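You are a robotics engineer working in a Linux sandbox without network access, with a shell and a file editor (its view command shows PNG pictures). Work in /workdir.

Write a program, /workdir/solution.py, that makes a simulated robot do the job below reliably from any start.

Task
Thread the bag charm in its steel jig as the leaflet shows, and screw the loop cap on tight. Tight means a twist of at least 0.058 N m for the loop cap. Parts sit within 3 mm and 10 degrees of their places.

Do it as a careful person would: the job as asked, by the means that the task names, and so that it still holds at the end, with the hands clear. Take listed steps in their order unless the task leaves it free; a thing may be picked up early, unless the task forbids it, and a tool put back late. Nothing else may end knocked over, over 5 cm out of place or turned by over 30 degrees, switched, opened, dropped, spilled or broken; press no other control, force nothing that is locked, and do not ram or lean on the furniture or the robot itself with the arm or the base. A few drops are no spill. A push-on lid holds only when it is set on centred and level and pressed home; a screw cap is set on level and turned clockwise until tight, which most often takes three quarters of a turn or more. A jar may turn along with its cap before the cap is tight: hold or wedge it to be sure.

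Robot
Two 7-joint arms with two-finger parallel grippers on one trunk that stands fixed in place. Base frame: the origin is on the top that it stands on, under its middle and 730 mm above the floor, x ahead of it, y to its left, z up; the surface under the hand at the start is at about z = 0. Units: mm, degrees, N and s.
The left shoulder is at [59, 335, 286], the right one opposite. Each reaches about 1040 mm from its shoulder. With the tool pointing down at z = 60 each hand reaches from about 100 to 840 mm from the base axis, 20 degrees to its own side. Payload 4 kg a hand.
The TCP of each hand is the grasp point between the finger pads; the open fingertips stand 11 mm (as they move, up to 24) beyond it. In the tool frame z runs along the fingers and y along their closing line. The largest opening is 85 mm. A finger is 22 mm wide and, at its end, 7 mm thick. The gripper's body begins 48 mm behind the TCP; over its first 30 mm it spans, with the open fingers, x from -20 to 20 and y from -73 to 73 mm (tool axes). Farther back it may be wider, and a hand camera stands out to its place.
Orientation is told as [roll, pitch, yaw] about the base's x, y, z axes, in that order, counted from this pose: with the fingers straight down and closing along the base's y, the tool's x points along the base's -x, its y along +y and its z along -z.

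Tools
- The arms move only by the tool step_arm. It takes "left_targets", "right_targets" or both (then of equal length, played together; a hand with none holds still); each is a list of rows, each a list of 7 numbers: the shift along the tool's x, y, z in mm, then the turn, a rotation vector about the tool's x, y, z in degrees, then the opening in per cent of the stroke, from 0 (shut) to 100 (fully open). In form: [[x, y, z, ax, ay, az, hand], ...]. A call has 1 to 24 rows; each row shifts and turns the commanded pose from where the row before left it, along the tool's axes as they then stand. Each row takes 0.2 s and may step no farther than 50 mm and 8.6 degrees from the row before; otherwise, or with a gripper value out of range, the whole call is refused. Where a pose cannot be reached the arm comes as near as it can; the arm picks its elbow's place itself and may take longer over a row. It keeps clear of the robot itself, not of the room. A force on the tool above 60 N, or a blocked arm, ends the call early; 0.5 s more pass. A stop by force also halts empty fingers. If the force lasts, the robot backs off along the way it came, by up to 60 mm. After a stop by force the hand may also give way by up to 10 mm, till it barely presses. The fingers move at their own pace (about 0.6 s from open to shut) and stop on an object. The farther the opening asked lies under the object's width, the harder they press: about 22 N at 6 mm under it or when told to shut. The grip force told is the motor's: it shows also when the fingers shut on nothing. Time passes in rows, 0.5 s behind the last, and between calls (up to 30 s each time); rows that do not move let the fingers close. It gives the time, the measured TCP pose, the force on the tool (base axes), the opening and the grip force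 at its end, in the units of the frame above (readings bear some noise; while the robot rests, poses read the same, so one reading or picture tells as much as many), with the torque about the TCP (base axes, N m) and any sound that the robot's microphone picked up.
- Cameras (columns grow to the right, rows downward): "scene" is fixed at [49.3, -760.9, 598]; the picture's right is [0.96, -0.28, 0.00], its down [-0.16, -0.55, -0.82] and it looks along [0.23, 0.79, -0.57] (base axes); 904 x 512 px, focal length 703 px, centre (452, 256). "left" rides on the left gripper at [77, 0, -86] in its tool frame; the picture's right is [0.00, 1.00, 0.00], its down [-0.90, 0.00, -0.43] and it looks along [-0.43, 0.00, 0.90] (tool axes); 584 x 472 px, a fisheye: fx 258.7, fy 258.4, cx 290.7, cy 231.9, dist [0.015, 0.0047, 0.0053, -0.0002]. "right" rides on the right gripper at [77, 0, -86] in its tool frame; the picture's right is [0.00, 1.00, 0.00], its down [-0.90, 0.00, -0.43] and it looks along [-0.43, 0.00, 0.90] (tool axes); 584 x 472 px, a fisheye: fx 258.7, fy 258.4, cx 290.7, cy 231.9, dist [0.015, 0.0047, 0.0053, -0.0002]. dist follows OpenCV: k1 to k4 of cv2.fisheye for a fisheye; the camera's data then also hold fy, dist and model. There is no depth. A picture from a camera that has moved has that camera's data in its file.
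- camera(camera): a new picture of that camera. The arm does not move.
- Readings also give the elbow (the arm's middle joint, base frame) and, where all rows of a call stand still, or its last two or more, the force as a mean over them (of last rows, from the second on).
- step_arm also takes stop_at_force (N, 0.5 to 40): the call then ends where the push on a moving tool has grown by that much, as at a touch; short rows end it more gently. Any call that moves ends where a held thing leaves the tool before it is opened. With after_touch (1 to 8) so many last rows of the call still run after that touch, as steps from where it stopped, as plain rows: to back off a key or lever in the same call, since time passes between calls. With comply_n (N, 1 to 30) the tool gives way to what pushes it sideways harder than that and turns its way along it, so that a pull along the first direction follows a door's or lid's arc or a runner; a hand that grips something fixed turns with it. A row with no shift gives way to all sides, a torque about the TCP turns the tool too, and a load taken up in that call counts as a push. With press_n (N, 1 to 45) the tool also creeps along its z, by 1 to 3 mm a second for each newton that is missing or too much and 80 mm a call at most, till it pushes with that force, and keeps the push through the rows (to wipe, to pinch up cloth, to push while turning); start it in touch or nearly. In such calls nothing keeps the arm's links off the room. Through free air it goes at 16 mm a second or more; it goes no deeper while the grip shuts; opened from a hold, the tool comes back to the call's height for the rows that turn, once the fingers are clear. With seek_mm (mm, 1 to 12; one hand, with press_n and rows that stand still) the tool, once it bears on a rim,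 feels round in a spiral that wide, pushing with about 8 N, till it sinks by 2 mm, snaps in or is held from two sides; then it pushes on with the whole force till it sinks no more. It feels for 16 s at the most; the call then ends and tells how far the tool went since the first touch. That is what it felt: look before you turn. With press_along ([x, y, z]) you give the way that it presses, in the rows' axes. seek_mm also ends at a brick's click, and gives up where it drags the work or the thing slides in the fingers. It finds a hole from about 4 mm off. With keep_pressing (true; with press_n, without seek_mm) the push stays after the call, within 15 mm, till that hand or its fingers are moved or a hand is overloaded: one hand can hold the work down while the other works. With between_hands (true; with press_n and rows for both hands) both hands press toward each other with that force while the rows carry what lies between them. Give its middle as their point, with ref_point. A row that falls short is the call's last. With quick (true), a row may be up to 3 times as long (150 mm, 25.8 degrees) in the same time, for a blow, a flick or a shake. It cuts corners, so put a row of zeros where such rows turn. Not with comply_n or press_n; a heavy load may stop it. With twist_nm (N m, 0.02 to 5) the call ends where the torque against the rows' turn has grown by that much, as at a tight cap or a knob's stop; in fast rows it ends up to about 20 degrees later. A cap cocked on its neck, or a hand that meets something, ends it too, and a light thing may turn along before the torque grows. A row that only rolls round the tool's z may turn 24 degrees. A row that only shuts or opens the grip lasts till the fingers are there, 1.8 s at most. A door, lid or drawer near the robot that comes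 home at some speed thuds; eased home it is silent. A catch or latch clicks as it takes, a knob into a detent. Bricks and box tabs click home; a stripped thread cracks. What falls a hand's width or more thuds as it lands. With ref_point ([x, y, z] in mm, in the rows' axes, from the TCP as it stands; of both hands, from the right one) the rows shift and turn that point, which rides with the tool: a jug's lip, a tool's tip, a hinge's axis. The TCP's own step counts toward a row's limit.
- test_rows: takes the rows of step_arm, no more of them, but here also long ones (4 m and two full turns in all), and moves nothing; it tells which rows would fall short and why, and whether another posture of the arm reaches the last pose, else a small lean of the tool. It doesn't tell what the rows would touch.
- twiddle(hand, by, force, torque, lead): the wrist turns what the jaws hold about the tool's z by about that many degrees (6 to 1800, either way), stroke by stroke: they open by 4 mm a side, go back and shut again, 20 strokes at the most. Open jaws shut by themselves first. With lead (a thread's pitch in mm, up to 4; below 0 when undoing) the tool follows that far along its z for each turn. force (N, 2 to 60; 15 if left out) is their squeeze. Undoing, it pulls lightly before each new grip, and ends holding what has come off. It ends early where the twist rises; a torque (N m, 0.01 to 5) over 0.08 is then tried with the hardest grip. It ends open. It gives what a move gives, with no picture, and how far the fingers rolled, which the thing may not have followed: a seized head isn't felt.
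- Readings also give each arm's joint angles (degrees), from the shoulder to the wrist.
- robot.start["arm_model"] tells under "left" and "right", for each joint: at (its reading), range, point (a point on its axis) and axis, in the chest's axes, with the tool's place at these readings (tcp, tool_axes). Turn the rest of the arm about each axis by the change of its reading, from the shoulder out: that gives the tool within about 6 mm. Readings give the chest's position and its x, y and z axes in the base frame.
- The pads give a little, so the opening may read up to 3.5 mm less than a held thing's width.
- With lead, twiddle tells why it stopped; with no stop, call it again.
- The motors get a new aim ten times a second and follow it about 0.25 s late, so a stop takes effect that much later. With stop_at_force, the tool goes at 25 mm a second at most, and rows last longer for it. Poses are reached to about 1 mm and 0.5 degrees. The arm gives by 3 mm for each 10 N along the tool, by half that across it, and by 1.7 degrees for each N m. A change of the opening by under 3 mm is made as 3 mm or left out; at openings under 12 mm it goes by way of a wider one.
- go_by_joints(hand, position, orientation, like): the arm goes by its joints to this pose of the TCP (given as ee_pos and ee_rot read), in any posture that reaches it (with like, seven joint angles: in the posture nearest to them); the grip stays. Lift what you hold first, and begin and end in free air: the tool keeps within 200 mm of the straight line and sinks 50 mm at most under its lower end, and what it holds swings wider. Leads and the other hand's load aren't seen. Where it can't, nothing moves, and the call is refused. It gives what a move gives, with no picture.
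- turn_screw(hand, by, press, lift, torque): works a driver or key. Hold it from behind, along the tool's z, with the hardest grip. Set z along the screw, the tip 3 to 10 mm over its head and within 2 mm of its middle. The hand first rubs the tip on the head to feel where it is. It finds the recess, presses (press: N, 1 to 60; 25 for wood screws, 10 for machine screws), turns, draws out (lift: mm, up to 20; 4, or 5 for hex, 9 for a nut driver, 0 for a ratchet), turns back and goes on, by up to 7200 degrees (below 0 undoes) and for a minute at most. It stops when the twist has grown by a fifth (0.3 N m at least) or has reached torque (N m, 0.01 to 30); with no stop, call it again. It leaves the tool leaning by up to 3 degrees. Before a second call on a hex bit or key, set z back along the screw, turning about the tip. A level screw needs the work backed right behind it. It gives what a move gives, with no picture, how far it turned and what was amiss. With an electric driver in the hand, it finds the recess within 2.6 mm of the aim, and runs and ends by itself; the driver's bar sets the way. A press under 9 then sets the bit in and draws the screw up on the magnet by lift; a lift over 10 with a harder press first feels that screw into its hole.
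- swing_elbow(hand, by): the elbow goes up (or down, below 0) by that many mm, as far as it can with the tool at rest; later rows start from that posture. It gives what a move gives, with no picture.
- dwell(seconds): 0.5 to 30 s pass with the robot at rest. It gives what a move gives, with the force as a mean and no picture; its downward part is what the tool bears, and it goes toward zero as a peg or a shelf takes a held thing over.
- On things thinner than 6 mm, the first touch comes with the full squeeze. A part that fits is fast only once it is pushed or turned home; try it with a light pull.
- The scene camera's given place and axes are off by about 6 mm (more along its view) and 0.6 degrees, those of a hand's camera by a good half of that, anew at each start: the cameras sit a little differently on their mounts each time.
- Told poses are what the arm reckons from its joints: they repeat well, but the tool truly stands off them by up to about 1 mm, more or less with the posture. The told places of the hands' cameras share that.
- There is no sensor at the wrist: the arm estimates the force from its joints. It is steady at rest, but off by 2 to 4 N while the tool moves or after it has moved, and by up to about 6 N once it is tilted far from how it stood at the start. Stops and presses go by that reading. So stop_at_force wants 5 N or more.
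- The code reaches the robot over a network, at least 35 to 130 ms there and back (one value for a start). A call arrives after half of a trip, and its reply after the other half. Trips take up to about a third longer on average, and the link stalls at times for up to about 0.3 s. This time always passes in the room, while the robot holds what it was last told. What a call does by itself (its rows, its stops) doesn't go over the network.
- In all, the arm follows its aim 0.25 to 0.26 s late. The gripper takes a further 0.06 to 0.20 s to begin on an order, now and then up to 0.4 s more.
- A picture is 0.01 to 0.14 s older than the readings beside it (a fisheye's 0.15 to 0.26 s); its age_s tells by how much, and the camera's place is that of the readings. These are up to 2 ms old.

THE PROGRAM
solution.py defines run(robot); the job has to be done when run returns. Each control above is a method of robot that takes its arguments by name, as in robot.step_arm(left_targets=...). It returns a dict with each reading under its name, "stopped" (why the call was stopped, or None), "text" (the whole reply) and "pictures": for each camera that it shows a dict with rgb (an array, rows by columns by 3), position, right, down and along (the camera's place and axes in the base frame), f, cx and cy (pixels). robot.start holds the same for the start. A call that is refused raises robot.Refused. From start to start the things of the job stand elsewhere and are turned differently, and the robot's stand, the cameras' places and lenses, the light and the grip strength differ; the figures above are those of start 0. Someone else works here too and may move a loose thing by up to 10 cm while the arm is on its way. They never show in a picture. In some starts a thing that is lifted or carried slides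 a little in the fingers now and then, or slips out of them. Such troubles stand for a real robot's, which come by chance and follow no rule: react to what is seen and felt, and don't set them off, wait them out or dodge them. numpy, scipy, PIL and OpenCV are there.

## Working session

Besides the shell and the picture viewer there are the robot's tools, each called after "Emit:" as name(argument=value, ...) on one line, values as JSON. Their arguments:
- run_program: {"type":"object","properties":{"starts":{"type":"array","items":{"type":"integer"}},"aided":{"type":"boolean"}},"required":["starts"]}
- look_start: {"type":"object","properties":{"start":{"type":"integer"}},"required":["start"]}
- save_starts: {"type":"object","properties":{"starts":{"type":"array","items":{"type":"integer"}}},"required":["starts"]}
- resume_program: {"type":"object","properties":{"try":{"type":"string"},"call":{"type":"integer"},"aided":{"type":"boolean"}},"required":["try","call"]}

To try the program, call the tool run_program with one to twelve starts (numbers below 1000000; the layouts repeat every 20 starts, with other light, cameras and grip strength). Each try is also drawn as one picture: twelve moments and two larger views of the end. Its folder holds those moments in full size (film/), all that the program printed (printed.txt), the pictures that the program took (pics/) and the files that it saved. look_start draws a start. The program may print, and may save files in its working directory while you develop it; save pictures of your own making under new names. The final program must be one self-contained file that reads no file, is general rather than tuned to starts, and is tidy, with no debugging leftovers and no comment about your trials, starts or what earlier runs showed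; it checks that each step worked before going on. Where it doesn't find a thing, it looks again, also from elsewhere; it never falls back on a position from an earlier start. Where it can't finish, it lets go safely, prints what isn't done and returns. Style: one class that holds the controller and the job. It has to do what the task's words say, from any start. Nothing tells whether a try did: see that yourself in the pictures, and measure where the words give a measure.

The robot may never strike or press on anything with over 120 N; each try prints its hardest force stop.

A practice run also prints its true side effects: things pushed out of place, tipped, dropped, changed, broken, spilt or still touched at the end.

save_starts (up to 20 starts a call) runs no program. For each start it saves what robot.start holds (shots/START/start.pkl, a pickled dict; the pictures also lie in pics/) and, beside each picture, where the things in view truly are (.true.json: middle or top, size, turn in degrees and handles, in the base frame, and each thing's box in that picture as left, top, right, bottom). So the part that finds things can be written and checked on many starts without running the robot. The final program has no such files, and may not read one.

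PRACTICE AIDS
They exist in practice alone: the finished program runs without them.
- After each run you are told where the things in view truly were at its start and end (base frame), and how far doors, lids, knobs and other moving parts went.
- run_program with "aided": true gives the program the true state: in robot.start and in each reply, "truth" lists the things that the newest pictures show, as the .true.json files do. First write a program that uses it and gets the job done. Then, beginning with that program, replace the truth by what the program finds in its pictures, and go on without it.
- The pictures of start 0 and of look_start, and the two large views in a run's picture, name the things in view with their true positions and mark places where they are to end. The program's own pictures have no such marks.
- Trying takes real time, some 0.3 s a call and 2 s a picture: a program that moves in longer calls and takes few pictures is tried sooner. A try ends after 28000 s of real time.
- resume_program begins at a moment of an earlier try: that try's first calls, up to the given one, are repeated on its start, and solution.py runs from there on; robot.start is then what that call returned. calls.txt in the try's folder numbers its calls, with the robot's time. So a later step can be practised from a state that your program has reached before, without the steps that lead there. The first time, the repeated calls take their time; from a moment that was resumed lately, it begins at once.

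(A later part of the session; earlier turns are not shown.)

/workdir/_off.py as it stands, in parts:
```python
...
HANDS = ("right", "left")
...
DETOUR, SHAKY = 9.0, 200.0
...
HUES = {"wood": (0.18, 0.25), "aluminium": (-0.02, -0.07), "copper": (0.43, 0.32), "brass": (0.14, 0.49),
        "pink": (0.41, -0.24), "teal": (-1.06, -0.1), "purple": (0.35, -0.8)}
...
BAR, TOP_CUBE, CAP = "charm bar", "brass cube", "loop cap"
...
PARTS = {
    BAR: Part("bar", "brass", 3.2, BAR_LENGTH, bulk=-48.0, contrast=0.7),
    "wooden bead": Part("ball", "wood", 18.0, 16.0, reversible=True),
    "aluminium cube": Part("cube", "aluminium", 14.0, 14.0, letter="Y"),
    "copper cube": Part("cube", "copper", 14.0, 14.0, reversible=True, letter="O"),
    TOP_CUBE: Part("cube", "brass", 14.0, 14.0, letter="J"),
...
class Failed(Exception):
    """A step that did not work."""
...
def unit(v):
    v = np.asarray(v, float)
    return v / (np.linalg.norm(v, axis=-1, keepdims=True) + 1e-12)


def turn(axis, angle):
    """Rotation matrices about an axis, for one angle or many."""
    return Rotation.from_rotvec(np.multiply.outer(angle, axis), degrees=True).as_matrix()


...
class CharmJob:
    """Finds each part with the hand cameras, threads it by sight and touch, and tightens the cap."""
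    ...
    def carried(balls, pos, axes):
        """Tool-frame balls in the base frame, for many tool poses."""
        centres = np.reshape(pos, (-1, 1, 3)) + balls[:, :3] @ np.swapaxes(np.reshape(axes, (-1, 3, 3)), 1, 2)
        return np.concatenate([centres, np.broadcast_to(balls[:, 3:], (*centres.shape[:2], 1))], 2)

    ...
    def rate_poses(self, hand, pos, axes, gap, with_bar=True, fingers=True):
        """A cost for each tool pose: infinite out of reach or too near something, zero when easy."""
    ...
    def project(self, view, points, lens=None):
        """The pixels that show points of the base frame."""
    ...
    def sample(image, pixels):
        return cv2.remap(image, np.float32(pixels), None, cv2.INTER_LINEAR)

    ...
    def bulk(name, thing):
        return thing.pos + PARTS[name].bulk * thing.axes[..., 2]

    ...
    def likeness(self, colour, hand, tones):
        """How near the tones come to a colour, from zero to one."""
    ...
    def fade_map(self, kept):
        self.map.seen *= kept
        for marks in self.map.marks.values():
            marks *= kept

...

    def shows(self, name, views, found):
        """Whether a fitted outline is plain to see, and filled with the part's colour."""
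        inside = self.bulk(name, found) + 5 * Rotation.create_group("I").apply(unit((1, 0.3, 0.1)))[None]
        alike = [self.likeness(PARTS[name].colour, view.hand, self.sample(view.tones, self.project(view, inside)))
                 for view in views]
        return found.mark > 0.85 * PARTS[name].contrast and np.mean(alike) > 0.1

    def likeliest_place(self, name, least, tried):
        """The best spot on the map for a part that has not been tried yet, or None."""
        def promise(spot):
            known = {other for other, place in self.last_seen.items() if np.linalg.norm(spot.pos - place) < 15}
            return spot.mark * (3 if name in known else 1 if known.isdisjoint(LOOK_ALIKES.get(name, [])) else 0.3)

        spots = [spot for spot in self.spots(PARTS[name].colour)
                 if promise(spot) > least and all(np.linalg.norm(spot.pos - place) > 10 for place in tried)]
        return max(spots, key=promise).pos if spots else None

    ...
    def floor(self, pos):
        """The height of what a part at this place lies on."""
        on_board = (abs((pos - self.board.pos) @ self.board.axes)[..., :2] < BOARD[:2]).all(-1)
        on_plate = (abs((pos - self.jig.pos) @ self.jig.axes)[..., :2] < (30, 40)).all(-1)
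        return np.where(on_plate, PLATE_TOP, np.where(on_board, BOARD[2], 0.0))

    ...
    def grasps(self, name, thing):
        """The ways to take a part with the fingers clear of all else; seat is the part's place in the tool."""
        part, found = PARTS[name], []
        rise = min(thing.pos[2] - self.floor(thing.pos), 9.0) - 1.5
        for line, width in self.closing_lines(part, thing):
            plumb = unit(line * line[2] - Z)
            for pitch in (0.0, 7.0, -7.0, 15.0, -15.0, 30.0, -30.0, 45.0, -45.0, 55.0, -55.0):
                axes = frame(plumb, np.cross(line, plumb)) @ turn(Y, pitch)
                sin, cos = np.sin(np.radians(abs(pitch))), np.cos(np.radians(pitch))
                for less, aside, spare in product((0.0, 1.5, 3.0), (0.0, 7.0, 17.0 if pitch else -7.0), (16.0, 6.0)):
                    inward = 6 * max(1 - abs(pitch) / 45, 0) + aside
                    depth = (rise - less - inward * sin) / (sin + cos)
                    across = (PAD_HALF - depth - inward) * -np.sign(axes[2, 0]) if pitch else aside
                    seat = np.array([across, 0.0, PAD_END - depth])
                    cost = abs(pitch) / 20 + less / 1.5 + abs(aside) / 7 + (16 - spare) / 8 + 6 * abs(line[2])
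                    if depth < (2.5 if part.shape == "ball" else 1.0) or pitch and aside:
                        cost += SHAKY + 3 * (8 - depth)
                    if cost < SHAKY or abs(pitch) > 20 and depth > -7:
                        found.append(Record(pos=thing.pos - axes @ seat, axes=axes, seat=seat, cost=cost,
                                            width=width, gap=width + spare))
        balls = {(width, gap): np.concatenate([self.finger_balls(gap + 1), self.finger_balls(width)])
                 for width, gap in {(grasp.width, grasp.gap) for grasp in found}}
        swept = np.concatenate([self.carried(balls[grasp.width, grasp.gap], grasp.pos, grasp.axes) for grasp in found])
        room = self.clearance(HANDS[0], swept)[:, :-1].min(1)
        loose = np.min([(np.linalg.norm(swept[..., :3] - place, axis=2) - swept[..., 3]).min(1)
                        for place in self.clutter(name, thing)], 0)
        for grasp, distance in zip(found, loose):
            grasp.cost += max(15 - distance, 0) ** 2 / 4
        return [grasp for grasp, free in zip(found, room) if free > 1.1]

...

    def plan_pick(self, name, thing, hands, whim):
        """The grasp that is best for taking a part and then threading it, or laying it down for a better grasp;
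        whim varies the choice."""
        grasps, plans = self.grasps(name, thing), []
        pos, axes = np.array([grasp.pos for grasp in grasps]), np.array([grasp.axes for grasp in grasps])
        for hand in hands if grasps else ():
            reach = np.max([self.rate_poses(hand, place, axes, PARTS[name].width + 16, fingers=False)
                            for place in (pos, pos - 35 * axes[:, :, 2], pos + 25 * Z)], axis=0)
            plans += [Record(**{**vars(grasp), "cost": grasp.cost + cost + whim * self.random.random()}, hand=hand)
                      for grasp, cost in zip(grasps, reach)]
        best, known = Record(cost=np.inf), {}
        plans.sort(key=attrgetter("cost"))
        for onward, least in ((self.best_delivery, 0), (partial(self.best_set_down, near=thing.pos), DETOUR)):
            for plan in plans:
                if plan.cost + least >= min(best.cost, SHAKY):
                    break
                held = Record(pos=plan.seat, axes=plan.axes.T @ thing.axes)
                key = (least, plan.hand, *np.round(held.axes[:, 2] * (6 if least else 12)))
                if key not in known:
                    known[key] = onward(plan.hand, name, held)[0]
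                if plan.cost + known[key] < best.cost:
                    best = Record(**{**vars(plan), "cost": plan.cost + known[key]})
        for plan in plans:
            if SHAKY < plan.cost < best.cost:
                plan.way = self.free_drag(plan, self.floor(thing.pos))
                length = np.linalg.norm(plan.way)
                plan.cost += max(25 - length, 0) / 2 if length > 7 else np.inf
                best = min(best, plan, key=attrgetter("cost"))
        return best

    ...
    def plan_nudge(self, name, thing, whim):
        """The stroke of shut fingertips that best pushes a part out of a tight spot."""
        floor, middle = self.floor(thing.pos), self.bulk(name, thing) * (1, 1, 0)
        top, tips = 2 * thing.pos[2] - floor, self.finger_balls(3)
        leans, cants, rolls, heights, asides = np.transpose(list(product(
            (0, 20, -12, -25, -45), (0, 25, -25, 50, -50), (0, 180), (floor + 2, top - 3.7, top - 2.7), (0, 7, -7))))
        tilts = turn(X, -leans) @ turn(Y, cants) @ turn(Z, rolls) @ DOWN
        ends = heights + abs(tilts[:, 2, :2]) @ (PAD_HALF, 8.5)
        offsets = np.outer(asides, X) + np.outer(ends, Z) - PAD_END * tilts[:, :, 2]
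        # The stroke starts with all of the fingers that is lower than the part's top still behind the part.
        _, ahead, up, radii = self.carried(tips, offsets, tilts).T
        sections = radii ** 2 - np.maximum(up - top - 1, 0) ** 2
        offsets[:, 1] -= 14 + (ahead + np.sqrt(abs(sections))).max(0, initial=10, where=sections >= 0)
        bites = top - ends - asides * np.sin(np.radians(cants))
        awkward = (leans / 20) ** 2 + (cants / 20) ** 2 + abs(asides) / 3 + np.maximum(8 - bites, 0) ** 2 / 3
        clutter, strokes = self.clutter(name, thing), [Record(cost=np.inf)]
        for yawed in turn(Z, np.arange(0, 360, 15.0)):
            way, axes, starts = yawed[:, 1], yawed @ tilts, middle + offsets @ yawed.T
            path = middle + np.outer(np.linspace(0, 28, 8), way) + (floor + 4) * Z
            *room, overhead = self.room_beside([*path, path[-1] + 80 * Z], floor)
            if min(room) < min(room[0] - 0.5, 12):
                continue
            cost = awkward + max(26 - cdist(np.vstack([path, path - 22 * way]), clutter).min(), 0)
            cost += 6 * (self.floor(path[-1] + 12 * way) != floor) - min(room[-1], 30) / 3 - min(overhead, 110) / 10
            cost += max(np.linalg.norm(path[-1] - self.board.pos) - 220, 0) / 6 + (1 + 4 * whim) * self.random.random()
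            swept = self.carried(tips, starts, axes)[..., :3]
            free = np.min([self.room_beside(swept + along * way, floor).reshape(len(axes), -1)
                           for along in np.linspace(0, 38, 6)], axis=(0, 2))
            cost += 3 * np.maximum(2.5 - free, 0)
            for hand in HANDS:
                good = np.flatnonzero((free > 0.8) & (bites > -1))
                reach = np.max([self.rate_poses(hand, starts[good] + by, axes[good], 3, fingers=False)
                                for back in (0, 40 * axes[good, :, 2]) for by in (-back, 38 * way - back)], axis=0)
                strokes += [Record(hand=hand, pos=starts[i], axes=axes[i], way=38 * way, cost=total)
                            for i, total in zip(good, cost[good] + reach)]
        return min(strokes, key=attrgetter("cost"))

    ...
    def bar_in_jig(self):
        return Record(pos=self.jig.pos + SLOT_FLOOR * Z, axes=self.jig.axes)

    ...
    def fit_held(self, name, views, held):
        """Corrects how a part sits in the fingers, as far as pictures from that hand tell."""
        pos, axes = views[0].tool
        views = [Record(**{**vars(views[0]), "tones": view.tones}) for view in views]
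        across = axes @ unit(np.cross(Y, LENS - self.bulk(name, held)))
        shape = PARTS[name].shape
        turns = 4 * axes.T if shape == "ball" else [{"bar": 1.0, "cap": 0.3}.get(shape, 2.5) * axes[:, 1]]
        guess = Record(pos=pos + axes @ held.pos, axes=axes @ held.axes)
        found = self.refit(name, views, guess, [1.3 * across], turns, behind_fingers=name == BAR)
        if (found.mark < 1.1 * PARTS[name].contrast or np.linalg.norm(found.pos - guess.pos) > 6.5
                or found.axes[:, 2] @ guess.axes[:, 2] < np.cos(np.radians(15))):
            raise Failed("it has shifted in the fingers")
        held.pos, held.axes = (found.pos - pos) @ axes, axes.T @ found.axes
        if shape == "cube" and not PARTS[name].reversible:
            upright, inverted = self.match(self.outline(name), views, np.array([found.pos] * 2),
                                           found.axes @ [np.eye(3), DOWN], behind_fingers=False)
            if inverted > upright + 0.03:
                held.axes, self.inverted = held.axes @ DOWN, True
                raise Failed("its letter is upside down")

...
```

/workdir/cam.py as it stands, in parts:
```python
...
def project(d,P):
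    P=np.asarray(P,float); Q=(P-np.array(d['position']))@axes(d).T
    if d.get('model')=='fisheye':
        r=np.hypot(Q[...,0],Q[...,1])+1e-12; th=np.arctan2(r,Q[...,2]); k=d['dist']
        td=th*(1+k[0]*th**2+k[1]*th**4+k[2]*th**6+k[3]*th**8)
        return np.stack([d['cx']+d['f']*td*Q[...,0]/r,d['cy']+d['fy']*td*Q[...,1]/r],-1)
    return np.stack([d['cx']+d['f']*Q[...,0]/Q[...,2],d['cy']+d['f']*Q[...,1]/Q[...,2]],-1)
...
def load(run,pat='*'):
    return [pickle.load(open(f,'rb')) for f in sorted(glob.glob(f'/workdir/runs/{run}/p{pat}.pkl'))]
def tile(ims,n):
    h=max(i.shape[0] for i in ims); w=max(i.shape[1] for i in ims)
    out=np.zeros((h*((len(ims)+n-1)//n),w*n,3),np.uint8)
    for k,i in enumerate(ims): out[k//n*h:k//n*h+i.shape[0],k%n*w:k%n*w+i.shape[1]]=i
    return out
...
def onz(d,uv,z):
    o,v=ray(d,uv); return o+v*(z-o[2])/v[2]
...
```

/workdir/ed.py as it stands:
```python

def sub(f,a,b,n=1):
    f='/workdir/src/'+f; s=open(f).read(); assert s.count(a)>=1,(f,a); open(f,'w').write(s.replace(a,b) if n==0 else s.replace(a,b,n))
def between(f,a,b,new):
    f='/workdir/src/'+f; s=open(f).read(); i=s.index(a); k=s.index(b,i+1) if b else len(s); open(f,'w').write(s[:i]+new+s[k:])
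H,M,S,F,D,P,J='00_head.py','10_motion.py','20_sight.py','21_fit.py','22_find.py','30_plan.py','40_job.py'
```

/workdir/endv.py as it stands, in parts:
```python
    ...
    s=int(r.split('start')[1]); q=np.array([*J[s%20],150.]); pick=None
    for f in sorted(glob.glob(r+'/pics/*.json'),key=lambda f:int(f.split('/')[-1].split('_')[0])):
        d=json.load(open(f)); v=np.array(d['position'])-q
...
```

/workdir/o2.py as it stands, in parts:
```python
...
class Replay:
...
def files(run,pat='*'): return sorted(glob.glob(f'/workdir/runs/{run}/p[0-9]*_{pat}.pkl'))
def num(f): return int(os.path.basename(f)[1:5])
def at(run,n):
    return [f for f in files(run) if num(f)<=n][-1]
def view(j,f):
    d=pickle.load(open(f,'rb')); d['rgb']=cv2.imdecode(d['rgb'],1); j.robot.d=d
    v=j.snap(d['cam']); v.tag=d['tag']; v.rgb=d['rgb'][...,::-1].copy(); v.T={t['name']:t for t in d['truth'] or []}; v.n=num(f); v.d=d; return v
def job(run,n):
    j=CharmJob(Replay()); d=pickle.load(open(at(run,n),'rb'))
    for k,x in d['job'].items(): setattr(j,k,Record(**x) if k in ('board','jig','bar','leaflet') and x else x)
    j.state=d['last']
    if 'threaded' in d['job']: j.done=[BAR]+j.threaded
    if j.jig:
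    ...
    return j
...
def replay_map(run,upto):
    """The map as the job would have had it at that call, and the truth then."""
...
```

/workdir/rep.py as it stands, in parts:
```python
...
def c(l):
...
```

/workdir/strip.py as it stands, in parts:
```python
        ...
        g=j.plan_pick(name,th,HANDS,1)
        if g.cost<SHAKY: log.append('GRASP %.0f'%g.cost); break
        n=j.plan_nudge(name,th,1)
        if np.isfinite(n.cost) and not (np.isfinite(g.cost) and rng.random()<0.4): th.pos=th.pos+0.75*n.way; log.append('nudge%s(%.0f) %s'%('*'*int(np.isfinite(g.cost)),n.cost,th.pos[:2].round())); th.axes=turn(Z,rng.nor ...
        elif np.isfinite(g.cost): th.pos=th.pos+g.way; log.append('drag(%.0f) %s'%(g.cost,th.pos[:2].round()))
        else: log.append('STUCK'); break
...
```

View /workdir/v.png

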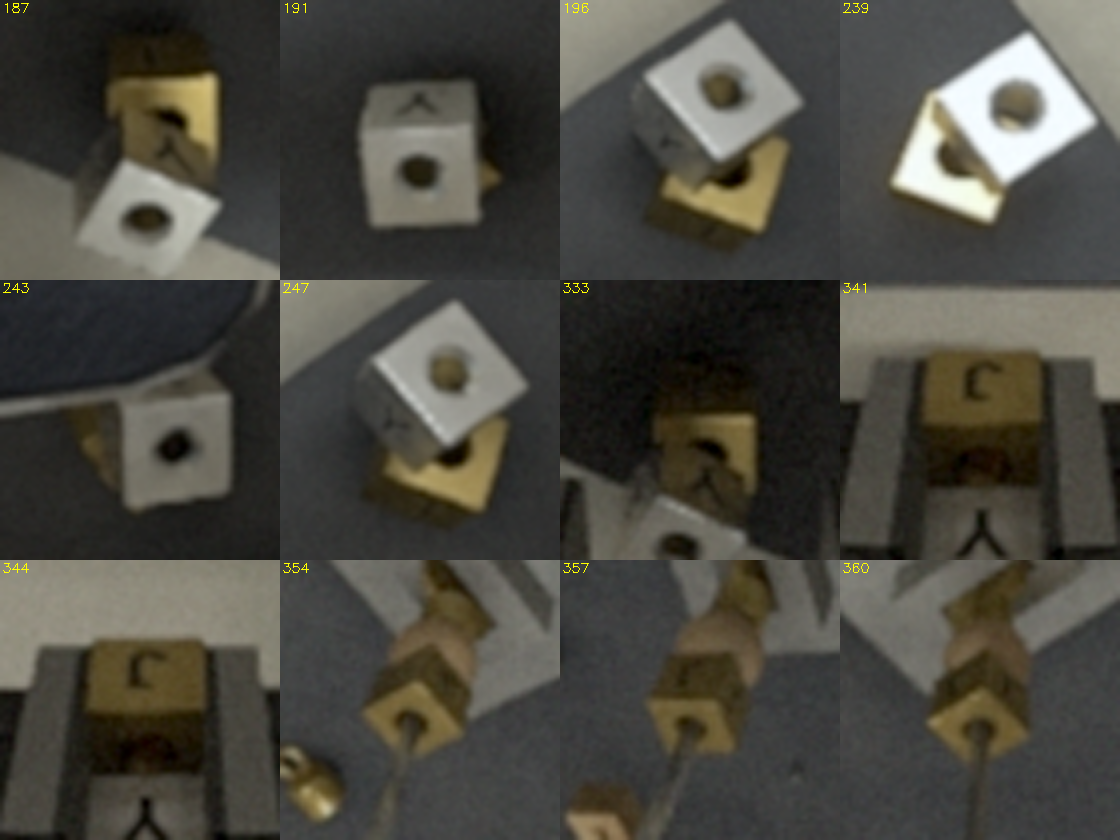

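```bash
cd /workdir && cat > hc.py <<'E'
from o2 import *
K=int(sys.argv[1]); hs=sorted(glob.glob('runs/0[345]*/h[0-9]*.pkl')); ims=[]
for h in hs[K::2]:
    name,ns,held=pickle.load(open(h,'rb'))
    if name==BAR: continue
    run=h.split('/')[1]
    if not files(run): continue
    try:
        j=CharmJob(Replay()); d=pickle.load(open(at(run,ns[-1]),'rb')); j.lens=d['job']['lens']; j.state=d['last']; j.table_hue=d['job']['table_hue']
        v=view(j,at(run,ns[0]))
    except Exception as e: continue
    if name not in v.T: continue
    pos,axes=v.tool; held=Record(**held); g=Record(pos=pos+axes@held.pos,axes=axes@held.axes)
    inside=j.bulk(name,g)+5*Rotation.create_group("I").apply(unit((1,.3,.1)))[None]
    t=j.sample(v.tones,j.project(v,inside)); L={c:j.likeness(c,v.hand,t).mean() for c in HUES}
    own=L.pop(PARTS[name].colour); b=max(L,key=L.get); hue=np.median(t[0],0)[1:]-j.table_hue[v.hand]
    print(PARTS[name].colour+PARTS[name].shape,'%.2f %.2f'%(own,L[b]),b,'%.2f %.2f'%tuple(hue),run,ns[0],'off %.0f'%np.linalg.norm(v.T[name]['centre']-g.pos),flush=True)
E
(python3 hc.py 0 > a0.txt 2>&1 & sleep 2; python3 hc.py 1 > a1.txt 2>&1; wait); cat a0.txt a1.txt > a.txt; wc -l a.txt; for c in $(cut -d' ' -f1 a.txt | sort -u); do grep "^$c" a.txt | sort -k2 -g | head -4; grep "^$c" a.txt | python3 -c "
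import sys,numpy as np
a=np.array([[float(l.split()[i]) for i in (1,2,4,5)] for l in sys.stdin]); print('   n',len(a),'pct',np.percentile(a,[0,2,50,98,100],axis=0).T.round(2).tolist())"; done
```

```text
518 a.txt
aluminiumcube 0.00 0.48 brass 0.19 0.58 052_start167 341 off 17
aluminiumcube 0.35 0.02 wood 0.04 0.05 038_start62 275 off 1
aluminiumcube 0.50 0.00 pink -0.11 -0.18 039_start65 443 off 1
aluminiumcube 0.53 0.01 wood 0.04 0.02 031_start36 121 off 1
   n 82 pct [[0.0, 0.44, 0.82, 0.98, 0.98], [0.0, 0.0, 0.0, 0.03, 0.48], [-0.11, -0.09, -0.0, 0.04, 0.19], [-0.18, -0.17, -0.03, 0.03, 0.58]]
brasscap 0.32 0.07 wood 0.14 0.52 046_start53 703 off 6
brasscap 0.37 0.02 aluminium 0.19 0.62 034_start41 497 off 6
brasscap 0.39 0.11 wood 0.17 0.45 045_start56 804 off 6
brasscap 0.40 0.04 wood 0.13 0.48 036_start57 303 off 7
   n 108 pct [[0.32, 0.39, 0.72, 0.84, 0.85], [0.0, 0.0, 0.02, 0.1, 0.14], [0.11, 0.12, 0.14, 0.2, 0.21], [0.45, 0.45, 0.5, 0.61, 0.63]]
brasscube 0.05 0.18 aluminium -0.07 0.18 046_start53 332 off 1
brasscube 0.06 0.28 aluminium -0.09 -0.15 036_start55 292 off 2
brasscube 0.07 0.49 aluminium -0.06 -0.11 039_start61 837 off 1
brasscube 0.08 0.34 aluminium -0.08 -0.13 052_start154 408 off 3
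   n 66 pct [[0.05, 0.06, 0.68, 0.91, 0.96], [0.0, 0.0, 0.01, 0.55, 0.6], [-0.09, -0.08, 0.17, 0.24, 0.25], [-0.15, -0.12, 0.54, 0.65, 0.8]]
coppercube 0.04 0.50 aluminium 0.03 -0.01 034_start50 376 off 1
coppercube 0.05 0.42 aluminium -0.05 -0.12 039_start70 1131 off 1
coppercube 0.06 0.54 aluminium -0.01 -0.11 039_start67 439 off 2
coppercube 0.07 0.37 aluminium -0.01 -0.02 045_start66 484 off 1
   n 71 pct [[0.04, 0.05, 0.66, 0.93, 0.95], [0.0, 0.0, 0.0, 0.61, 0.64], [-0.06, -0.04, 0.46, 0.53, 0.57], [-0.12, -0.12, 0.34, 0.41, 0.42]]
pinkdisc 0.11 0.13 aluminium 0.12 -0.18 046_start56 846 off 1
pinkdisc 0.11 0.14 aluminium 0.12 -0.18 045_start56 597 off 1
pinkdisc 0.12 0.19 aluminium 0.11 -0.18 034_start45 246 off 1
pinkdisc 0.13 0.00 aluminium 0.32 -0.09 052_start154 692 off 0
   n 55 pct [[0.11, 0.11, 0.59, 0.86, 0.89], [0.0, 0.0, 0.0, 0.14, 0.19], [0.11, 0.12, 0.42, 0.48, 0.5], [-0.29, -0.28, -0.19, -0.1, -0.09]]
tealball 0.23 0.04 aluminium -0.47 -0.12 046_start66 757 off 1
tealball 0.32 0.20 aluminium -0.42 -0.10 031_start24 826 off 8
tealball 0.43 0.06 aluminium -0.61 -0.11 031_start24 891 off 1
tealball 0.44 0.00 purple -0.72 -0.02 036_start55 387 off 0
   n 56 pct [[0.23, 0.33, 0.74, 0.93, 0.99], [0.0, 0.0, 0.0, 0.07, 0.2], [-1.42, -1.28, -0.87, -0.48, -0.42], [-0.21, -0.2, -0.06, -0.02, -0.02]]
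woodball 0.16 0.75 aluminium -0.01 -0.08 039_start68 850 off 14
woodball 0.34 0.12 aluminium 0.11 0.13 031_start35 86 off 0
woodball 0.55 0.10 copper 0.18 0.20 034_start43 81 off 1
woodball 0.58 0.06 aluminium 0.14 0.15 036_start62 80 off 1
   n 80 pct [[0.16, 0.46, 0.74, 0.94, 0.98], [0.02, 0.04, 0.12, 0.25, 0.75], [-0.01, 0.12, 0.18, 0.22, 0.22], [-0.08, 0.14, 0.24, 0.33, 0.34]]
```

```bash
cd /workdir && for s in 149 168; do echo == $s; grep -A400 "== pink" runs/052_start$s/log.txt | grep -v "shows locate True\|fit " | cut -c1-170 | head -42; tail -3 runs/052_start$s/log.txt | cut -c1-200; done
```

```text
== 149
281 683 == pink bead
291 711   plan 0.6 left seat [ 3.3  0.  21.4] z [-0.1  0.  -1. ] gap 36.0 1.0s
295 719   hover [302.4 199.6   5. ] m 1.92 tilt 180 yaw 43 err [ 0.4 -0.4  0. ] T yaw 175 tilt 0
304 732   SETDOWN PLACED [ 85.1 -11.   32. ] (array([ 60., -20.,   5.]), 'T yaw -164 tilt 0')
pink bead: placed
349 859   plan inf 0.7s
351 866   plan 240.5 left seat [-2.7  0.  24.7] z [-0.4  0.3 -0.9] gap 36.0 0.6s
pink bead: something is in the way of the fingers
399 1003   plan inf 0.7s
401 1010   plan 238.0 left seat [-2.7  0.  24.7] z [-0.4  0.3 -0.9] gap 26.0 0.8s
406 1023   hover [ 59.9 -19.7   5. ] m 0.39 tilt 179 yaw -42 err [-0.1  0.3  0. ] T yaw -164 tilt 0
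pink bead: it is not to be seen where it lay
450 1151   plan inf 1.0s
451 1160   plan 248.1 left seat [-3.6  0.  28.4] z [-0.2  0.5 -0.9] gap 26.0 0.8s
456 1170   hover [ 60.  -20.2   5. ] m 1.67 tilt 0 yaw -5 err [-0.  -0.2  0. ] T yaw -164 tilt 0
   STOP 460 step_arm stopped in row 3 (left hand): the held thing left the tool; the commanded pose is now the measured one
467 1188   DRAG [ 60.5 -19.3   5. ] [  8.5 -18.1   0. ] (array([ 57., -17.,   5.]), 'T yaw -156 tilt 0') (array([206., -59.,  12.]), 'T yaw -90 tilt 0')
479 1213   plan inf 0.9s
480 1222   plan 250.9 left seat [-3.6  0.  28.4] z [-0.3  0.4 -0.9] gap 26.0 0.9s
485 1235   hover [ 57.5 -17.1   5. ] m 1.75 tilt 0 yaw -83 err [ 0.5 -0.1  0. ] T yaw -156 tilt 0
   STOP 489 step_arm stopped in row 3 (left hand): the held thing left the tool; the commanded pose is now the measured one
496 1251   DRAG [ 58.  -16.8   5. ] [  9.1 -11.9   0. ] (array([ 54., -12.,   5.]), 'T yaw -157 tilt 0') (array([206., -59.,  12.]), 'T yaw -90 tilt 0')
535 1372   plan inf 0.8s
536 1379   plan inf 0.7s
pink bead: there is no room for the fingers
574 1496   plan inf 0.8s
575 1504   plan inf 0.8s
pink bead: there is no room for the fingers
613 1622   plan inf 0.7s
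614 1629   plan inf 0.7s
pink bead: there is no room for the fingers
653 1744   plan inf 0.8s
654 1752   plan inf 0.7s
pink bead: there is no room for the fingers
692 1867   plan inf 0.8s
693 1875   plan inf 0.8s
pink bead: there is no room for the fingers
732 1992   plan inf 0.8s
733 2001   plan 250.0 left seat [ 3.6  0.  28.4] z [-0.4  0.3 -0.9] gap 26.0 0.8s
738 2016   hover [ 55.  -14.7   5. ] m 0.31 tilt 0 yaw 94 err [ 1.  -2.7  0. ] T yaw -157 tilt 0
pink bead: it is not to be seen where it lay
782 2143   plan inf 0.8s
pink bead: there is no room for the fingers
Stopped, because the pink bead could not be threaded. Not done: placing the pink bead, placing the teal bead, placing the loop cap, tightening the cap.
1941 5797 END cpu 406
== 168
583 1398 == pink bead
593 1421   plan 5.2 left seat [ 7.2  0.  22.2] z [-0.5  0.2 -0.9] gap 36.0 0.9s
595 1430   plan 1.8 right seat [ 5.  0. 22.] z [-0.1  0.2 -1. ] gap 36.0 0.9s
600 1441   hover [157.3 301.2   5. ] m 1.68 tilt 0 yaw -66 err [-0.7  0.2  0. ] T yaw -108 tilt 0
609 1459   SETDOWN PLACED [ 84.3 -16.1  32. ] (array([ 85., -16.,  32.]), 'oldT yaw -57 tilt 16')
pink bead: placed
650 1554   plan 258.5 left seat [-0.  0. 30.] z [-0.6  0.3 -0.7] gap 26.0 0.9s
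652 1563   plan 259.1 left seat [-0.  0. 30.] z [-0.6  0.3 -0.7] gap 26.0 0.8s
657 1577   hover [59.6  4.   5. ] m 1.78 tilt 0 yaw 3 err [-25.4  20.  -27. ] oldT yaw -57 tilt 16
668 1592   DRAG [59.6  4.3  5. ] [ 9.5 -4.8  0. ] (array([55.,  6.,  5.]), 'T yaw 166 tilt 180') (array([206.,  41.,  12.]), 'T yaw -90 tilt 0')
706 1687   plan inf 0.9s
707 1695   plan inf 0.7s
pink bead: there is no room for the fingers
744 1790   plan inf 0.8s
745 1797   plan inf 0.8s
pink bead: there is no room for the fingers
783 1892   plan inf 1.1s
784 1898   plan inf 0.9s
pink bead: there is no room for the fingers
822 1993   plan inf 1.0s
823 1999   plan inf 0.8s
pink bead: there is no room for the fingers
860 2100   plan inf 1.1s
861 2108   plan inf 0.8s
pink bead: there is no room for the fingers
901 2204   plan inf 1.0s
903 2213   plan inf 0.8s
pink bead: there is no room for the fingers
940 2306   plan inf 1.2s
941 2315   plan inf 0.8s
pink bead: there is no room for the fingers
980 2415   plan inf 1.1s
982 2424   plan inf 0.9s
pink bead: there is no room for the fingers
1019 2520   plan inf 1.1s
1020 2527   plan inf 0.8s
pink bead: there is no room for the fingers
1057 2622   plan inf 1.2s
1058 2628   plan inf 0.9s
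pink bead: there is no room for the fingers
1094 2721   plan inf 1.2s
1095 2730   plan inf 0.9s
pink bead: there is no room for the fingers
Stopped, because the pink bead could not be threaded. Not done: placing the pink bead, placing the teal bead, placing the loop cap, tightening the cap.
2150 5519 END cpu 482
```

```bash
cd /workdir && cat > e.py <<'E'
from ed import *
between(D,"    def shows(self, name, views, found):","    def likeliest_place(",'''    def share_of(self, colour, views, place):
        """How much of what the pictures show round a place has a colour."""
        inside = place + 5 * Rotation.create_group("I").apply(unit((1, 0.3, 0.1)))[None]
        return np.mean([self.likeness(colour, view.hand, self.sample(view.tones, self.project(view, inside)))
                        for view in views])

    def shows(self, name, views, found):
        """Whether a fitted outline is plain to see, and filled with the part's colour."""
        part = PARTS[name]
        return found.mark > 0.85 * part.contrast and self.share_of(part.colour, views, self.bulk(name, found)) > 0.1

''')
sub(J,"""        held.pos, held.axes = (found.pos - pos) @ axes, axes.T @ found.axes
""","""        held.pos, held.axes = (found.pos - pos) @ axes, axes.T @ found.axes
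        # Any metal can look grey from close by, so only another true colour speaks against a part.
        share = {colour: self.share_of(colour, views, self.bulk(name, found)) for colour in HUES}
        if name != BAR and max({**share, "aluminium": 0}.values()) > share[PARTS[name].colour] + 0.25:
            raise Failed("the fingers hold some other part")
""")
E
python3 e.py; cat > strip2.py <<'E'
from o2 import *
import _off
K=int(sys.argv[1])
run=['052_start149','052_start168'][K]
src=open('_off.py').read()
for tag,a,b in (('now','',''),('old standoff','offsets[:, 1] -= 14 + (ahead','offsets[:, 1] -= 24 + 0 * (ahead'),('cants','(0, 25, -25, 50, -50)','(0, 25, -25, 38, -38, 50, -50, 60, -60)'),('leans','(0, 20, -12, -25, -45)','(0, 10, 20, 35, -12, -25, -35, -45)'),('asides','(0, 7, -7))))','(0, 7, -7, 12, -12))))'),('yaws','np.arange(0, 360, 15.0)):\n            way','np.arange(0, 360, 7.5)):\n            way')):
  G={}; assert a in src; exec(src.replace(a,b),G)
  j=job(run,num(files(run)[11])); j.__class__=G['CharmJob']; j.state=pickle.load(open(files(run)[1],'rb'))['last']; j.done=[BAR,'wooden bead','aluminium cube','copper cube','brass cube']; j.bar=j.bar_in_jig(); j.fade_map(0)
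  out=[]; t=time.time()
  for xy in [(60,-20),(54.5,-12),(59.6,4),(55.4,6),(52,20),(70,0)]:
    th=Record(pos=np.array([*xy,5.]),axes=np.eye(3)); n=j.plan_nudge('pink bead',th,0)
    out.append('%s %.0f %s'%(xy,n.cost,'' if np.isinf(n.cost) else (n.way[:2].round(),n.axes[:,2].round(1))))
  print(tag,'%.1fs'%((time.time()-t)/6),*out,sep=' | ',flush=True)
E
(python3 strip2.py 0 > a0.txt 2>&1 & sleep 2; python3 strip2.py 1 > a1.txt 2>&1; wait); cat a0.txt a1.txt | sed 's/array//g; s/  */ /g'
```

```text
now | 5.3s | (60, -20) 15 (([ -0., -38.]), ([-0.8, -0.3, -0.6])) | (54.5, -12) inf | (59.6, 4) 19 (([ 0., 38.]), ([-0.4, 0. , -0.9])) | (55.4, 6) inf | (52, 20) 25 (([ 19., -33.]), ([-0.7, -0.4, -0.6])) | (70, 0) 2 (([ -0., -38.]), ([-0.4, 0. , -0.9]))
old standoff | 5.1s | (60, -20) 16 (([ -0., -38.]), ([-0.8, -0.3, -0.6])) | (54.5, -12) inf | (59.6, 4) 19 (([ 0., 38.]), ([-0.4, 0. , -0.9])) | (55.4, 6) inf | (52, 20) 25 (([ 19., -33.]), ([-0.7, -0.4, -0.6])) | (70, 0) 2 (([ -0., -38.]), ([-0.4, 0. , -0.9]))
cants | 9.6s | (60, -20) 15 (([ -0., -38.]), ([-0.8, -0.3, -0.6])) | (54.5, -12) 26 (([ -0., -38.]), ([-0.6, -0.2, -0.8])) | (59.6, 4) 13 (([ 10., -37.]), ([-0.6, -0.2, -0.8])) | (55.4, 6) 20 (([ -0., -38.]), ([-0.6, 0. , -0.8])) | (52, 20) 17 (([ 19., -33.]), ([-0.5, -0.3, -0.8])) | (70, 0) 2 (([ -0., -38.]), ([-0.4, 0. , -0.9]))
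leans | 8.5s | (60, -20) 15 (([ -0., -38.]), ([-0.8, -0.3, -0.6])) | (54.5, -12) inf | (59.6, 4) 19 (([ 0., 38.]), ([-0.4, 0. , -0.9])) | (55.4, 6) inf | (52, 20) 25 (([ 19., -33.]), ([-0.7, -0.4, -0.6])) | (70, 0) 2 (([ -0., -38.]), ([-0.4, 0. , -0.9]))
asides | 10.1s | (60, -20) 15 (([ -0., -38.]), ([-0.8, -0.3, -0.6])) | (54.5, -12) inf | (59.6, 4) 19 (([ 0., 38.]), ([-0.4, 0. , -0.9])) | (55.4, 6) inf | (52, 20) 25 (([ 19., -33.]), ([-0.7, -0.4, -0.6])) | (70, 0) 2 (([ -0., -38.]), ([-0.4, 0. , -0.9]))
yaws | 8.0s | (60, -20) 16 (([ -0., -38.]), ([-0.8, -0.3, -0.6])) | (54.5, -12) inf | (59.6, 4) 18 (([ 0., 38.]), ([-0.4, 0. , -0.9])) | (55.4, 6) inf | (52, 20) 26 (([ 19., -33.]), ([-0.7, -0.4, -0.6])) | (70, 0) 2 (([ -0., -38.]), ([-0.4, 0. , -0.9]))
now | 5.2s | (60, -20) 7 (([-19., -33.]), ([-0.7, 0.4, -0.6])) | (54.5, -12) 29 (([19., 33.]), ([-0.7, 0.4, -0.6])) | (59.6, 4) inf | (55.4, 6) inf | (52, 20) inf | (70, 0) 8 (([ 0., 38.]), ([-0.4, 0.2, -0.9]))
old standoff | 4.8s | (60, -20) 7 (([-19., -33.]), ([-0.7, 0.4, -0.6])) | (54.5, -12) 29 (([19., 33.]), ([-0.7, 0.4, -0.6])) | (59.6, 4) inf | (55.4, 6) inf | (52, 20) inf | (70, 0) 8 (([ 0., 38.]), ([-0.4, 0.2, -0.9]))
cants | 8.9s | (60, -20) 3 (([-10., -37.]), ([-0.6, 0.2, -0.8])) | (54.5, -12) 18 (([-10., -37.]), ([-0.6, 0.2, -0.8])) | (59.6, 4) 23 (([10., 37.]), ([-0.6, 0.3, -0.8])) | (55.4, 6) inf | (52, 20) 26 (([ 19., -33.]), ([-0.5, -0.4, -0.8])) | (70, 0) 5 (([ 0., 38.]), ([-0.6, 0.2, -0.8]))
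leans | 8.1s | (60, -20) 7 (([-19., -33.]), ([-0.7, 0.4, -0.6])) | (54.5, -12) 29 (([19., 33.]), ([-0.7, 0.4, -0.6])) | (59.6, 4) inf | (55.4, 6) inf | (52, 20) inf | (70, 0) 8 (([-10., -37.]), ([-0.4, 0.3, -0.9]))
asides | 9.2s | (60, -20) 7 (([-19., -33.]), ([-0.7, 0.4, -0.6])) | (54.5, -12) 29 (([19., 33.]), ([-0.7, 0.4, -0.6])) | (59.6, 4) inf | (55.4, 6) inf | (52, 20) inf | (70, 0) 8 (([ 0., 38.]), ([-0.4, 0.2, -0.9]))
yaws | 9.1s | (60, -20) 6 (([15., 35.]), ([-0.7, 0.3, -0.6])) | (54.5, -12) 29 (([19., 33.]), ([-0.7, 0.4, -0.6])) | (59.6, 4) inf | (55.4, 6) inf | (52, 20) inf | (70, 0) 4 (([ 5., 38.]), ([-0.4, 0.1, -0.9]))
```

```bash
cd /workdir && cat > e.py <<'E'
from ed import *
between(P,"    def plan_pick(self, name, thing, hands, whim):","        for onward, least in",'''    def grasps_in_reach(self, name, thing, hands=HANDS, whim=0):
        """The grasps that an arm can make, the best first; whim varies their order."""
        grasps, plans = self.grasps(name, thing), []
        pos, axes = np.array([grasp.pos for grasp in grasps]), np.array([grasp.axes for grasp in grasps])
        for hand in hands if grasps else ():
            reach = np.max([self.rate_poses(hand, place, axes, PARTS[name].width + 16, fingers=False)
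                            for place in (pos, pos - 35 * axes[:, :, 2], pos + 25 * Z)], axis=0)
            plans += [Record(**{**vars(grasp), "cost": grasp.cost + cost + whim * self.random.random()}, hand=hand)
                      for grasp, cost in zip(grasps, reach)]
        return sorted(plans + [Record(cost=np.inf)], key=attrgetter("cost"))

    def plan_pick(self, name, thing, hands, whim):
        """The grasp that is best for taking a part and then threading it, or laying it down for a better grasp, or
        else for dragging it into the open."""
        plans, best, known = self.grasps_in_reach(name, thing, hands, whim), Record(cost=np.inf), {}
''')
sub(P,"abs(pitch) > 20 and depth > -7:",'abs(pitch) > 20 and depth > (-2.5 if part.shape == "disc" else -7):')
sub(P,"""        leans, cants, rolls, heights, asides = np.transpose(list(product(
            (0, 20, -12, -25, -45), (0, 25, -25, 50, -50), (0, 180), (floor + 2, top - 3.7, top - 2.7), (0, 7, -7))))
""","""        leans, cants, rolls, heights, asides = np.transpose(list(product(
            (0, 20, -12, -25, -45), (0, 25, -25, 38, -38, 50, -50), (0, 180), (floor + 2, top - 3.7, top - 2.7),
            (0, 7, -7))))
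        cants *= self.random.uniform(0.88, 1.12, len(cants))
""")
sub(P,"""                strokes += [Record(hand=hand, pos=starts[i], axes=axes[i], way=38 * way, cost=total)
                            for i, total in zip(good, cost[good] + reach)]
""","""                strokes += [Record(hand=hand, pos=starts[i], axes=axes[i], way=38 * way, cost=total)
                            for i, total in zip(good, cost[good] + reach)]
""")
sub(P,"""            swept = self.carried(tips, starts, axes)[..., :3]
""","""            pushed = Record(pos=thing.pos + 28 * way + (self.floor(path[-1]) - floor) * Z, axes=thing.axes)
            cost += min(self.grasps_in_reach(name, pushed)[0].cost, 30) / 2
            swept = self.carried(tips, starts, axes)[..., :3]
""")
E
python3 e.py; cat > strip3.py <<'E'
from o2 import *
K=int(sys.argv[1])
run=['052_start149','052_start168'][K]
j=job(run,num(files(run)[11]))
if K: j,T=replay_map(run,112)
j.state=pickle.load(open(files(run)[1],'rb'))['last']; j.bar=j.bar_in_jig()
rng=np.random.default_rng(K); O=Rotation.create_group('O').as_matrix()
cases=[((145,245.6,7),'aluminium cube',45.)]*3*K+[((81,77,7),'aluminium cube',-117.)]*K+[((*xy,5),'pink bead',0.) for xy in [(60,-20),(54.5,-12),(59.6,4),(55.4,6),(52,20)]]+[((77.5,16.5,7),'brass cube',85.),((87.3,63,7),'brass cube',-11.)]
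for xy,name,yaw in cases:
    if name!='aluminium cube': j.done=[BAR,'wooden bead','aluminium cube','copper cube']
    if xy[0]<100: j.fade_map(0)
    th=Record(pos=np.array(xy,float),axes=turn(Z,yaw))
    log=[]; t=time.time()
    for step in range(6):
        g=j.plan_pick(name,th,HANDS,0)
        if g.cost<SHAKY: log.append('GRASP %.0f'%g.cost); break
        n=j.plan_nudge(name,th,0)
        if np.isfinite(n.cost): th.pos=th.pos+0.78*n.way; log.append('nudge%s(%.0f) %s'%('*'*int(np.isfinite(g.cost)),n.cost,th.pos[:2].round())); th.axes=turn(Z,rng.normal()*8)@th.axes
        elif np.isfinite(g.cost): th.pos=th.pos+g.way; log.append('drag(%.0f) %s'%(g.cost,th.pos[:2].round()))
        else: log.append('STUCK')
    print(xy,name,*log,'%.1fs'%((time.time()-t)/max(len(log)-1,1)),flush=True)
E
(python3 strip3.py 0 > a0.txt 2>&1 & sleep 2; python3 strip3.py 1 > a1.txt 2>&1; wait); cat a0.txt a1.txt
```

```text
(60, -20, 5) pink bead nudge(17) [ 60. -50.] GRASP 4 13.8s
(54.5, -12, 5) pink bead STUCK nudge(29) [ 54. -42.] GRASP 5 23.0s
(59.6, 4, 5) pink bead nudge*(15) [ 67. -25.] GRASP 4 16.4s
(55.4, 6, 5) pink bead nudge(34) [ 55. -24.] STUCK nudge(25) [76. -3.] GRASP 5 18.6s
(52, 20, 5) pink bead nudge*(21) [67. -6.] GRASP 9 18.7s
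(77.5, 16.5, 7) brass cube GRASP 7 0.2s
(87.3, 63, 7) brass cube GRASP 9 0.2s
(145, 245.6, 7) aluminium cube nudge*(-2) [116. 253.] GRASP 4 12.7s
(145, 245.6, 7) aluminium cube nudge*(-2) [116. 253.] GRASP 5 12.3s
(145, 245.6, 7) aluminium cube nudge*(-2) [116. 253.] GRASP 4 11.7s
(81, 77, 7) aluminium cube nudge(-4) [ 81. 107.] nudge(-8) [ 66. 132.] GRASP 0 11.2s
(60, -20, 5) pink bead GRASP 7 0.8s
(54.5, -12, 5) pink bead nudge*(23) [ 47. -41.] GRASP 9 18.8s
(59.6, 4, 5) pink bead nudge(15) [67. 33.] GRASP 4 13.1s
(55.4, 6, 5) pink bead STUCK STUCK STUCK STUCK STUCK STUCK 15.7s
(52, 20, 5) pink bead nudge(29) [67. -6.] GRASP 7 9.3s
(77.5, 16.5, 7) brass cube nudge(16) [ 70. -12.] nudge(-3) [ 62. -41.] GRASP 9 3.7s
(87.3, 63, 7) brass cube nudge(7) [59. 55.] GRASP 3 4.9s
```

```bash
cd /workdir && grep -h "SQUARE\|Left as" runs/052_*/log.txt | sed 's/array//g; s/  */ /g' | cut -c1-330; grep -h "DRAG\|NUDGE" runs/052_start154/log.txt | cut -c1-200; grep -A3 "teal bead: placed" runs/052_start154/log.txt | cut -c1-200; python3 rep.py 052_start154 40 | tail -12
```

```text
272 660 SQUARE before (([186., -59., 80.]), 'T yaw -179 tilt 0') (([187., -60., 94.]), 'T yaw -179 tilt 0') (([186., -59., 108.]), 'T yaw -89 tilt 0') (([186., -59., 84.]), 'T yaw -90 tilt 0') (([186., -59., 23.]), 'T yaw -90 tilt 0')
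281 683 SQUARE after (([186., -58., 80.]), 'T yaw 180 tilt 0') (([186., -60., 94.]), 'T yaw 179 tilt 0') (([187., -60., 108.]), 'T yaw -92 tilt 0') (([186., -59., 84.]), 'T yaw -90 tilt 0') (([186., -59., 23.]), 'T yaw -90 tilt 0')
422 986 SQUARE before (([186., 41., 80.]), 'T yaw 0 tilt 0') (([185., 41., 94.]), 'T yaw -91 tilt 0') (([186., 42., 108.]), 'T yaw -90 tilt 0') (([186., 41., 84.]), 'T yaw -90 tilt 0') (([186., 41., 23.]), 'T yaw -90 tilt 0')
430 1006 SQUARE after (([186., 41., 80.]), 'T yaw 0 tilt 0') (([186., 41., 94.]), 'T yaw -90 tilt 0') (([186., 42., 108.]), 'T yaw -89 tilt 0') (([186., 41., 84.]), 'T yaw -90 tilt 0') (([186., 41., 23.]), 'T yaw -90 tilt 0')
575 1379 SQUARE before (([187., 42., 80.]), 'T yaw 0 tilt 1') (([187., 41., 94.]), 'T yaw 90 tilt 1') (([189., 42., 108.]), 'T yaw -91 tilt 1') (([188., 41., 84.]), 'T yaw -90 tilt 1') (([186., 41., 23.]), 'T yaw -90 tilt 0')
583 1398 SQUARE after (([186., 42., 80.]), 'T yaw 0 tilt 1') (([187., 41., 94.]), 'T yaw 90 tilt 1') (([187., 41., 108.]), 'T yaw -90 tilt 1') (([187., 41., 84.]), 'T yaw -90 tilt 1') (([186., 41., 23.]), 'T yaw -90 tilt 0')
264 619   NUDGE [87.3 63.1  7. ] (array([84., 35.,  7.]), 'oldT yaw -11 tilt 180')
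293 691   NUDGE [83.6 34.4  7. ] (array([84., 35.,  7.]), 'oldT yaw -11 tilt 180')
511 1185   NUDGE [91.6  4.2 10.1] (array([88.,  8.,  9.]), 'T yaw -82 tilt 142')
537 1240   NUDGE [88.1  7.6  9.3] (array([79., 37.,  5.]), 'T yaw -78 tilt 180')
562 1298   NUDGE [78.9 36.4  5. ] (array([62., 62.,  5.]), 'oldT yaw -77 tilt 180')
783 1833   NUDGE [78.7 15.5  7.5] (array([71., 44.,  8.]), 'T yaw -57 tilt 180')
904 2106   NUDGE [64.2 25.8  7. ] (array([72.,  2.,  7.]), 'T yaw -66 tilt 90')
931 2166   NUDGE [77.8  4.   7. ] (array([76., 20.,  7.]), 'T yaw -61 tilt 90')
956 2232   NUDGE [82.  23.2  7. ] (array([69., 33.,  7.]), 'T yaw -60 tilt 90')
teal bead: placed
772 1799   fit teal bead [765, 768, 772] [78.7 15.5  7.5] m 2.31 tilt 0 yaw -89 err [-0.3 -0.5 -0.5] T yaw -63 tilt 180
772 1799   shows locate True 
772 1799   plan inf 1.3s
    pink bead: the part has slipped from the fingers
    732 1702 SETDOWN PLACED [86.6 -9.6 32] ([79., 16., 8]), 'T yaw -63 tilt 180')
    teal bead: placed
    783 1833 NUDGE [78.7 15.5 7.5] ([71., 44., 8]), 'T yaw -57 tilt 180')
    850 1976 SETDOWN PLACED [66.1 27.9 32] ([59., 23., 7]), 'T yaw -62 tilt 90')
    loop cap: placed
    904 2106 NUDGE [64.2 25.8 7] ([72., 2., 7]), 'T yaw -66 tilt 90')
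    931 2166 NUDGE [77.8 4 7] ([76., 20., 7]), 'T yaw -61 tilt 90')
    956 2232 NUDGE [82 23.2 7] ([69., 33., 7]), 'T yaw -60 tilt 90')
    992 2324 SETDOWN ([276., -40., 16]), 'T yaw 30 tilt 90') [0.1 -0.1 -1]
     REFUSED 1014 stand 165 column 79 209 other 168 right [14 36 -1 120 -52 65 -32] [43 42 0 84 -36 82 136]
    Stopped, because enough Not done: tightening the cap.
```

```bash
cd /workdir && cat > t_tmp.py <<'E'
import sys,glob,json,numpy as np,cv2
from cam import *
r='runs/051_start167'; ims=[]
for f in sorted(glob.glob(r+'/pics/*.json'),key=lambda f:int(f.split('/')[-1].split('_')[0])):
    d=json.load(open(f)); n=int(f.split('/')[-1].split('_')[0])
    if 1010<n<1240 and d['position'][2]<200:
        im=cv2.imread(f[:-4]+'png'); L=np.log(cv2.GaussianBlur(im,(0,0),2).astype(float)+6)
        s=np.minimum(L[...,2]-L[...,1]-.15,(L[...,0]-L[...,1])*1.5+.1); y,x=np.unravel_index(cv2.blur(s,(9,9)).argmax(),s.shape)
        c=cv2.resize(cv2.getRectSubPix(im,(100,100),(float(x),float(y))),None,fx=2,fy=2,interpolation=cv2.INTER_CUBIC)
        cv2.putText(c,'%d %s'%(n,onz(d,(x,y),10)[:2].round()),(2,14),0,0.45,(0,255,255)); ims.append(c)
cv2.imwrite('v.png',tile(ims[:24],6))
E
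python3 t_tmp.py
```

```text
(no output)
```

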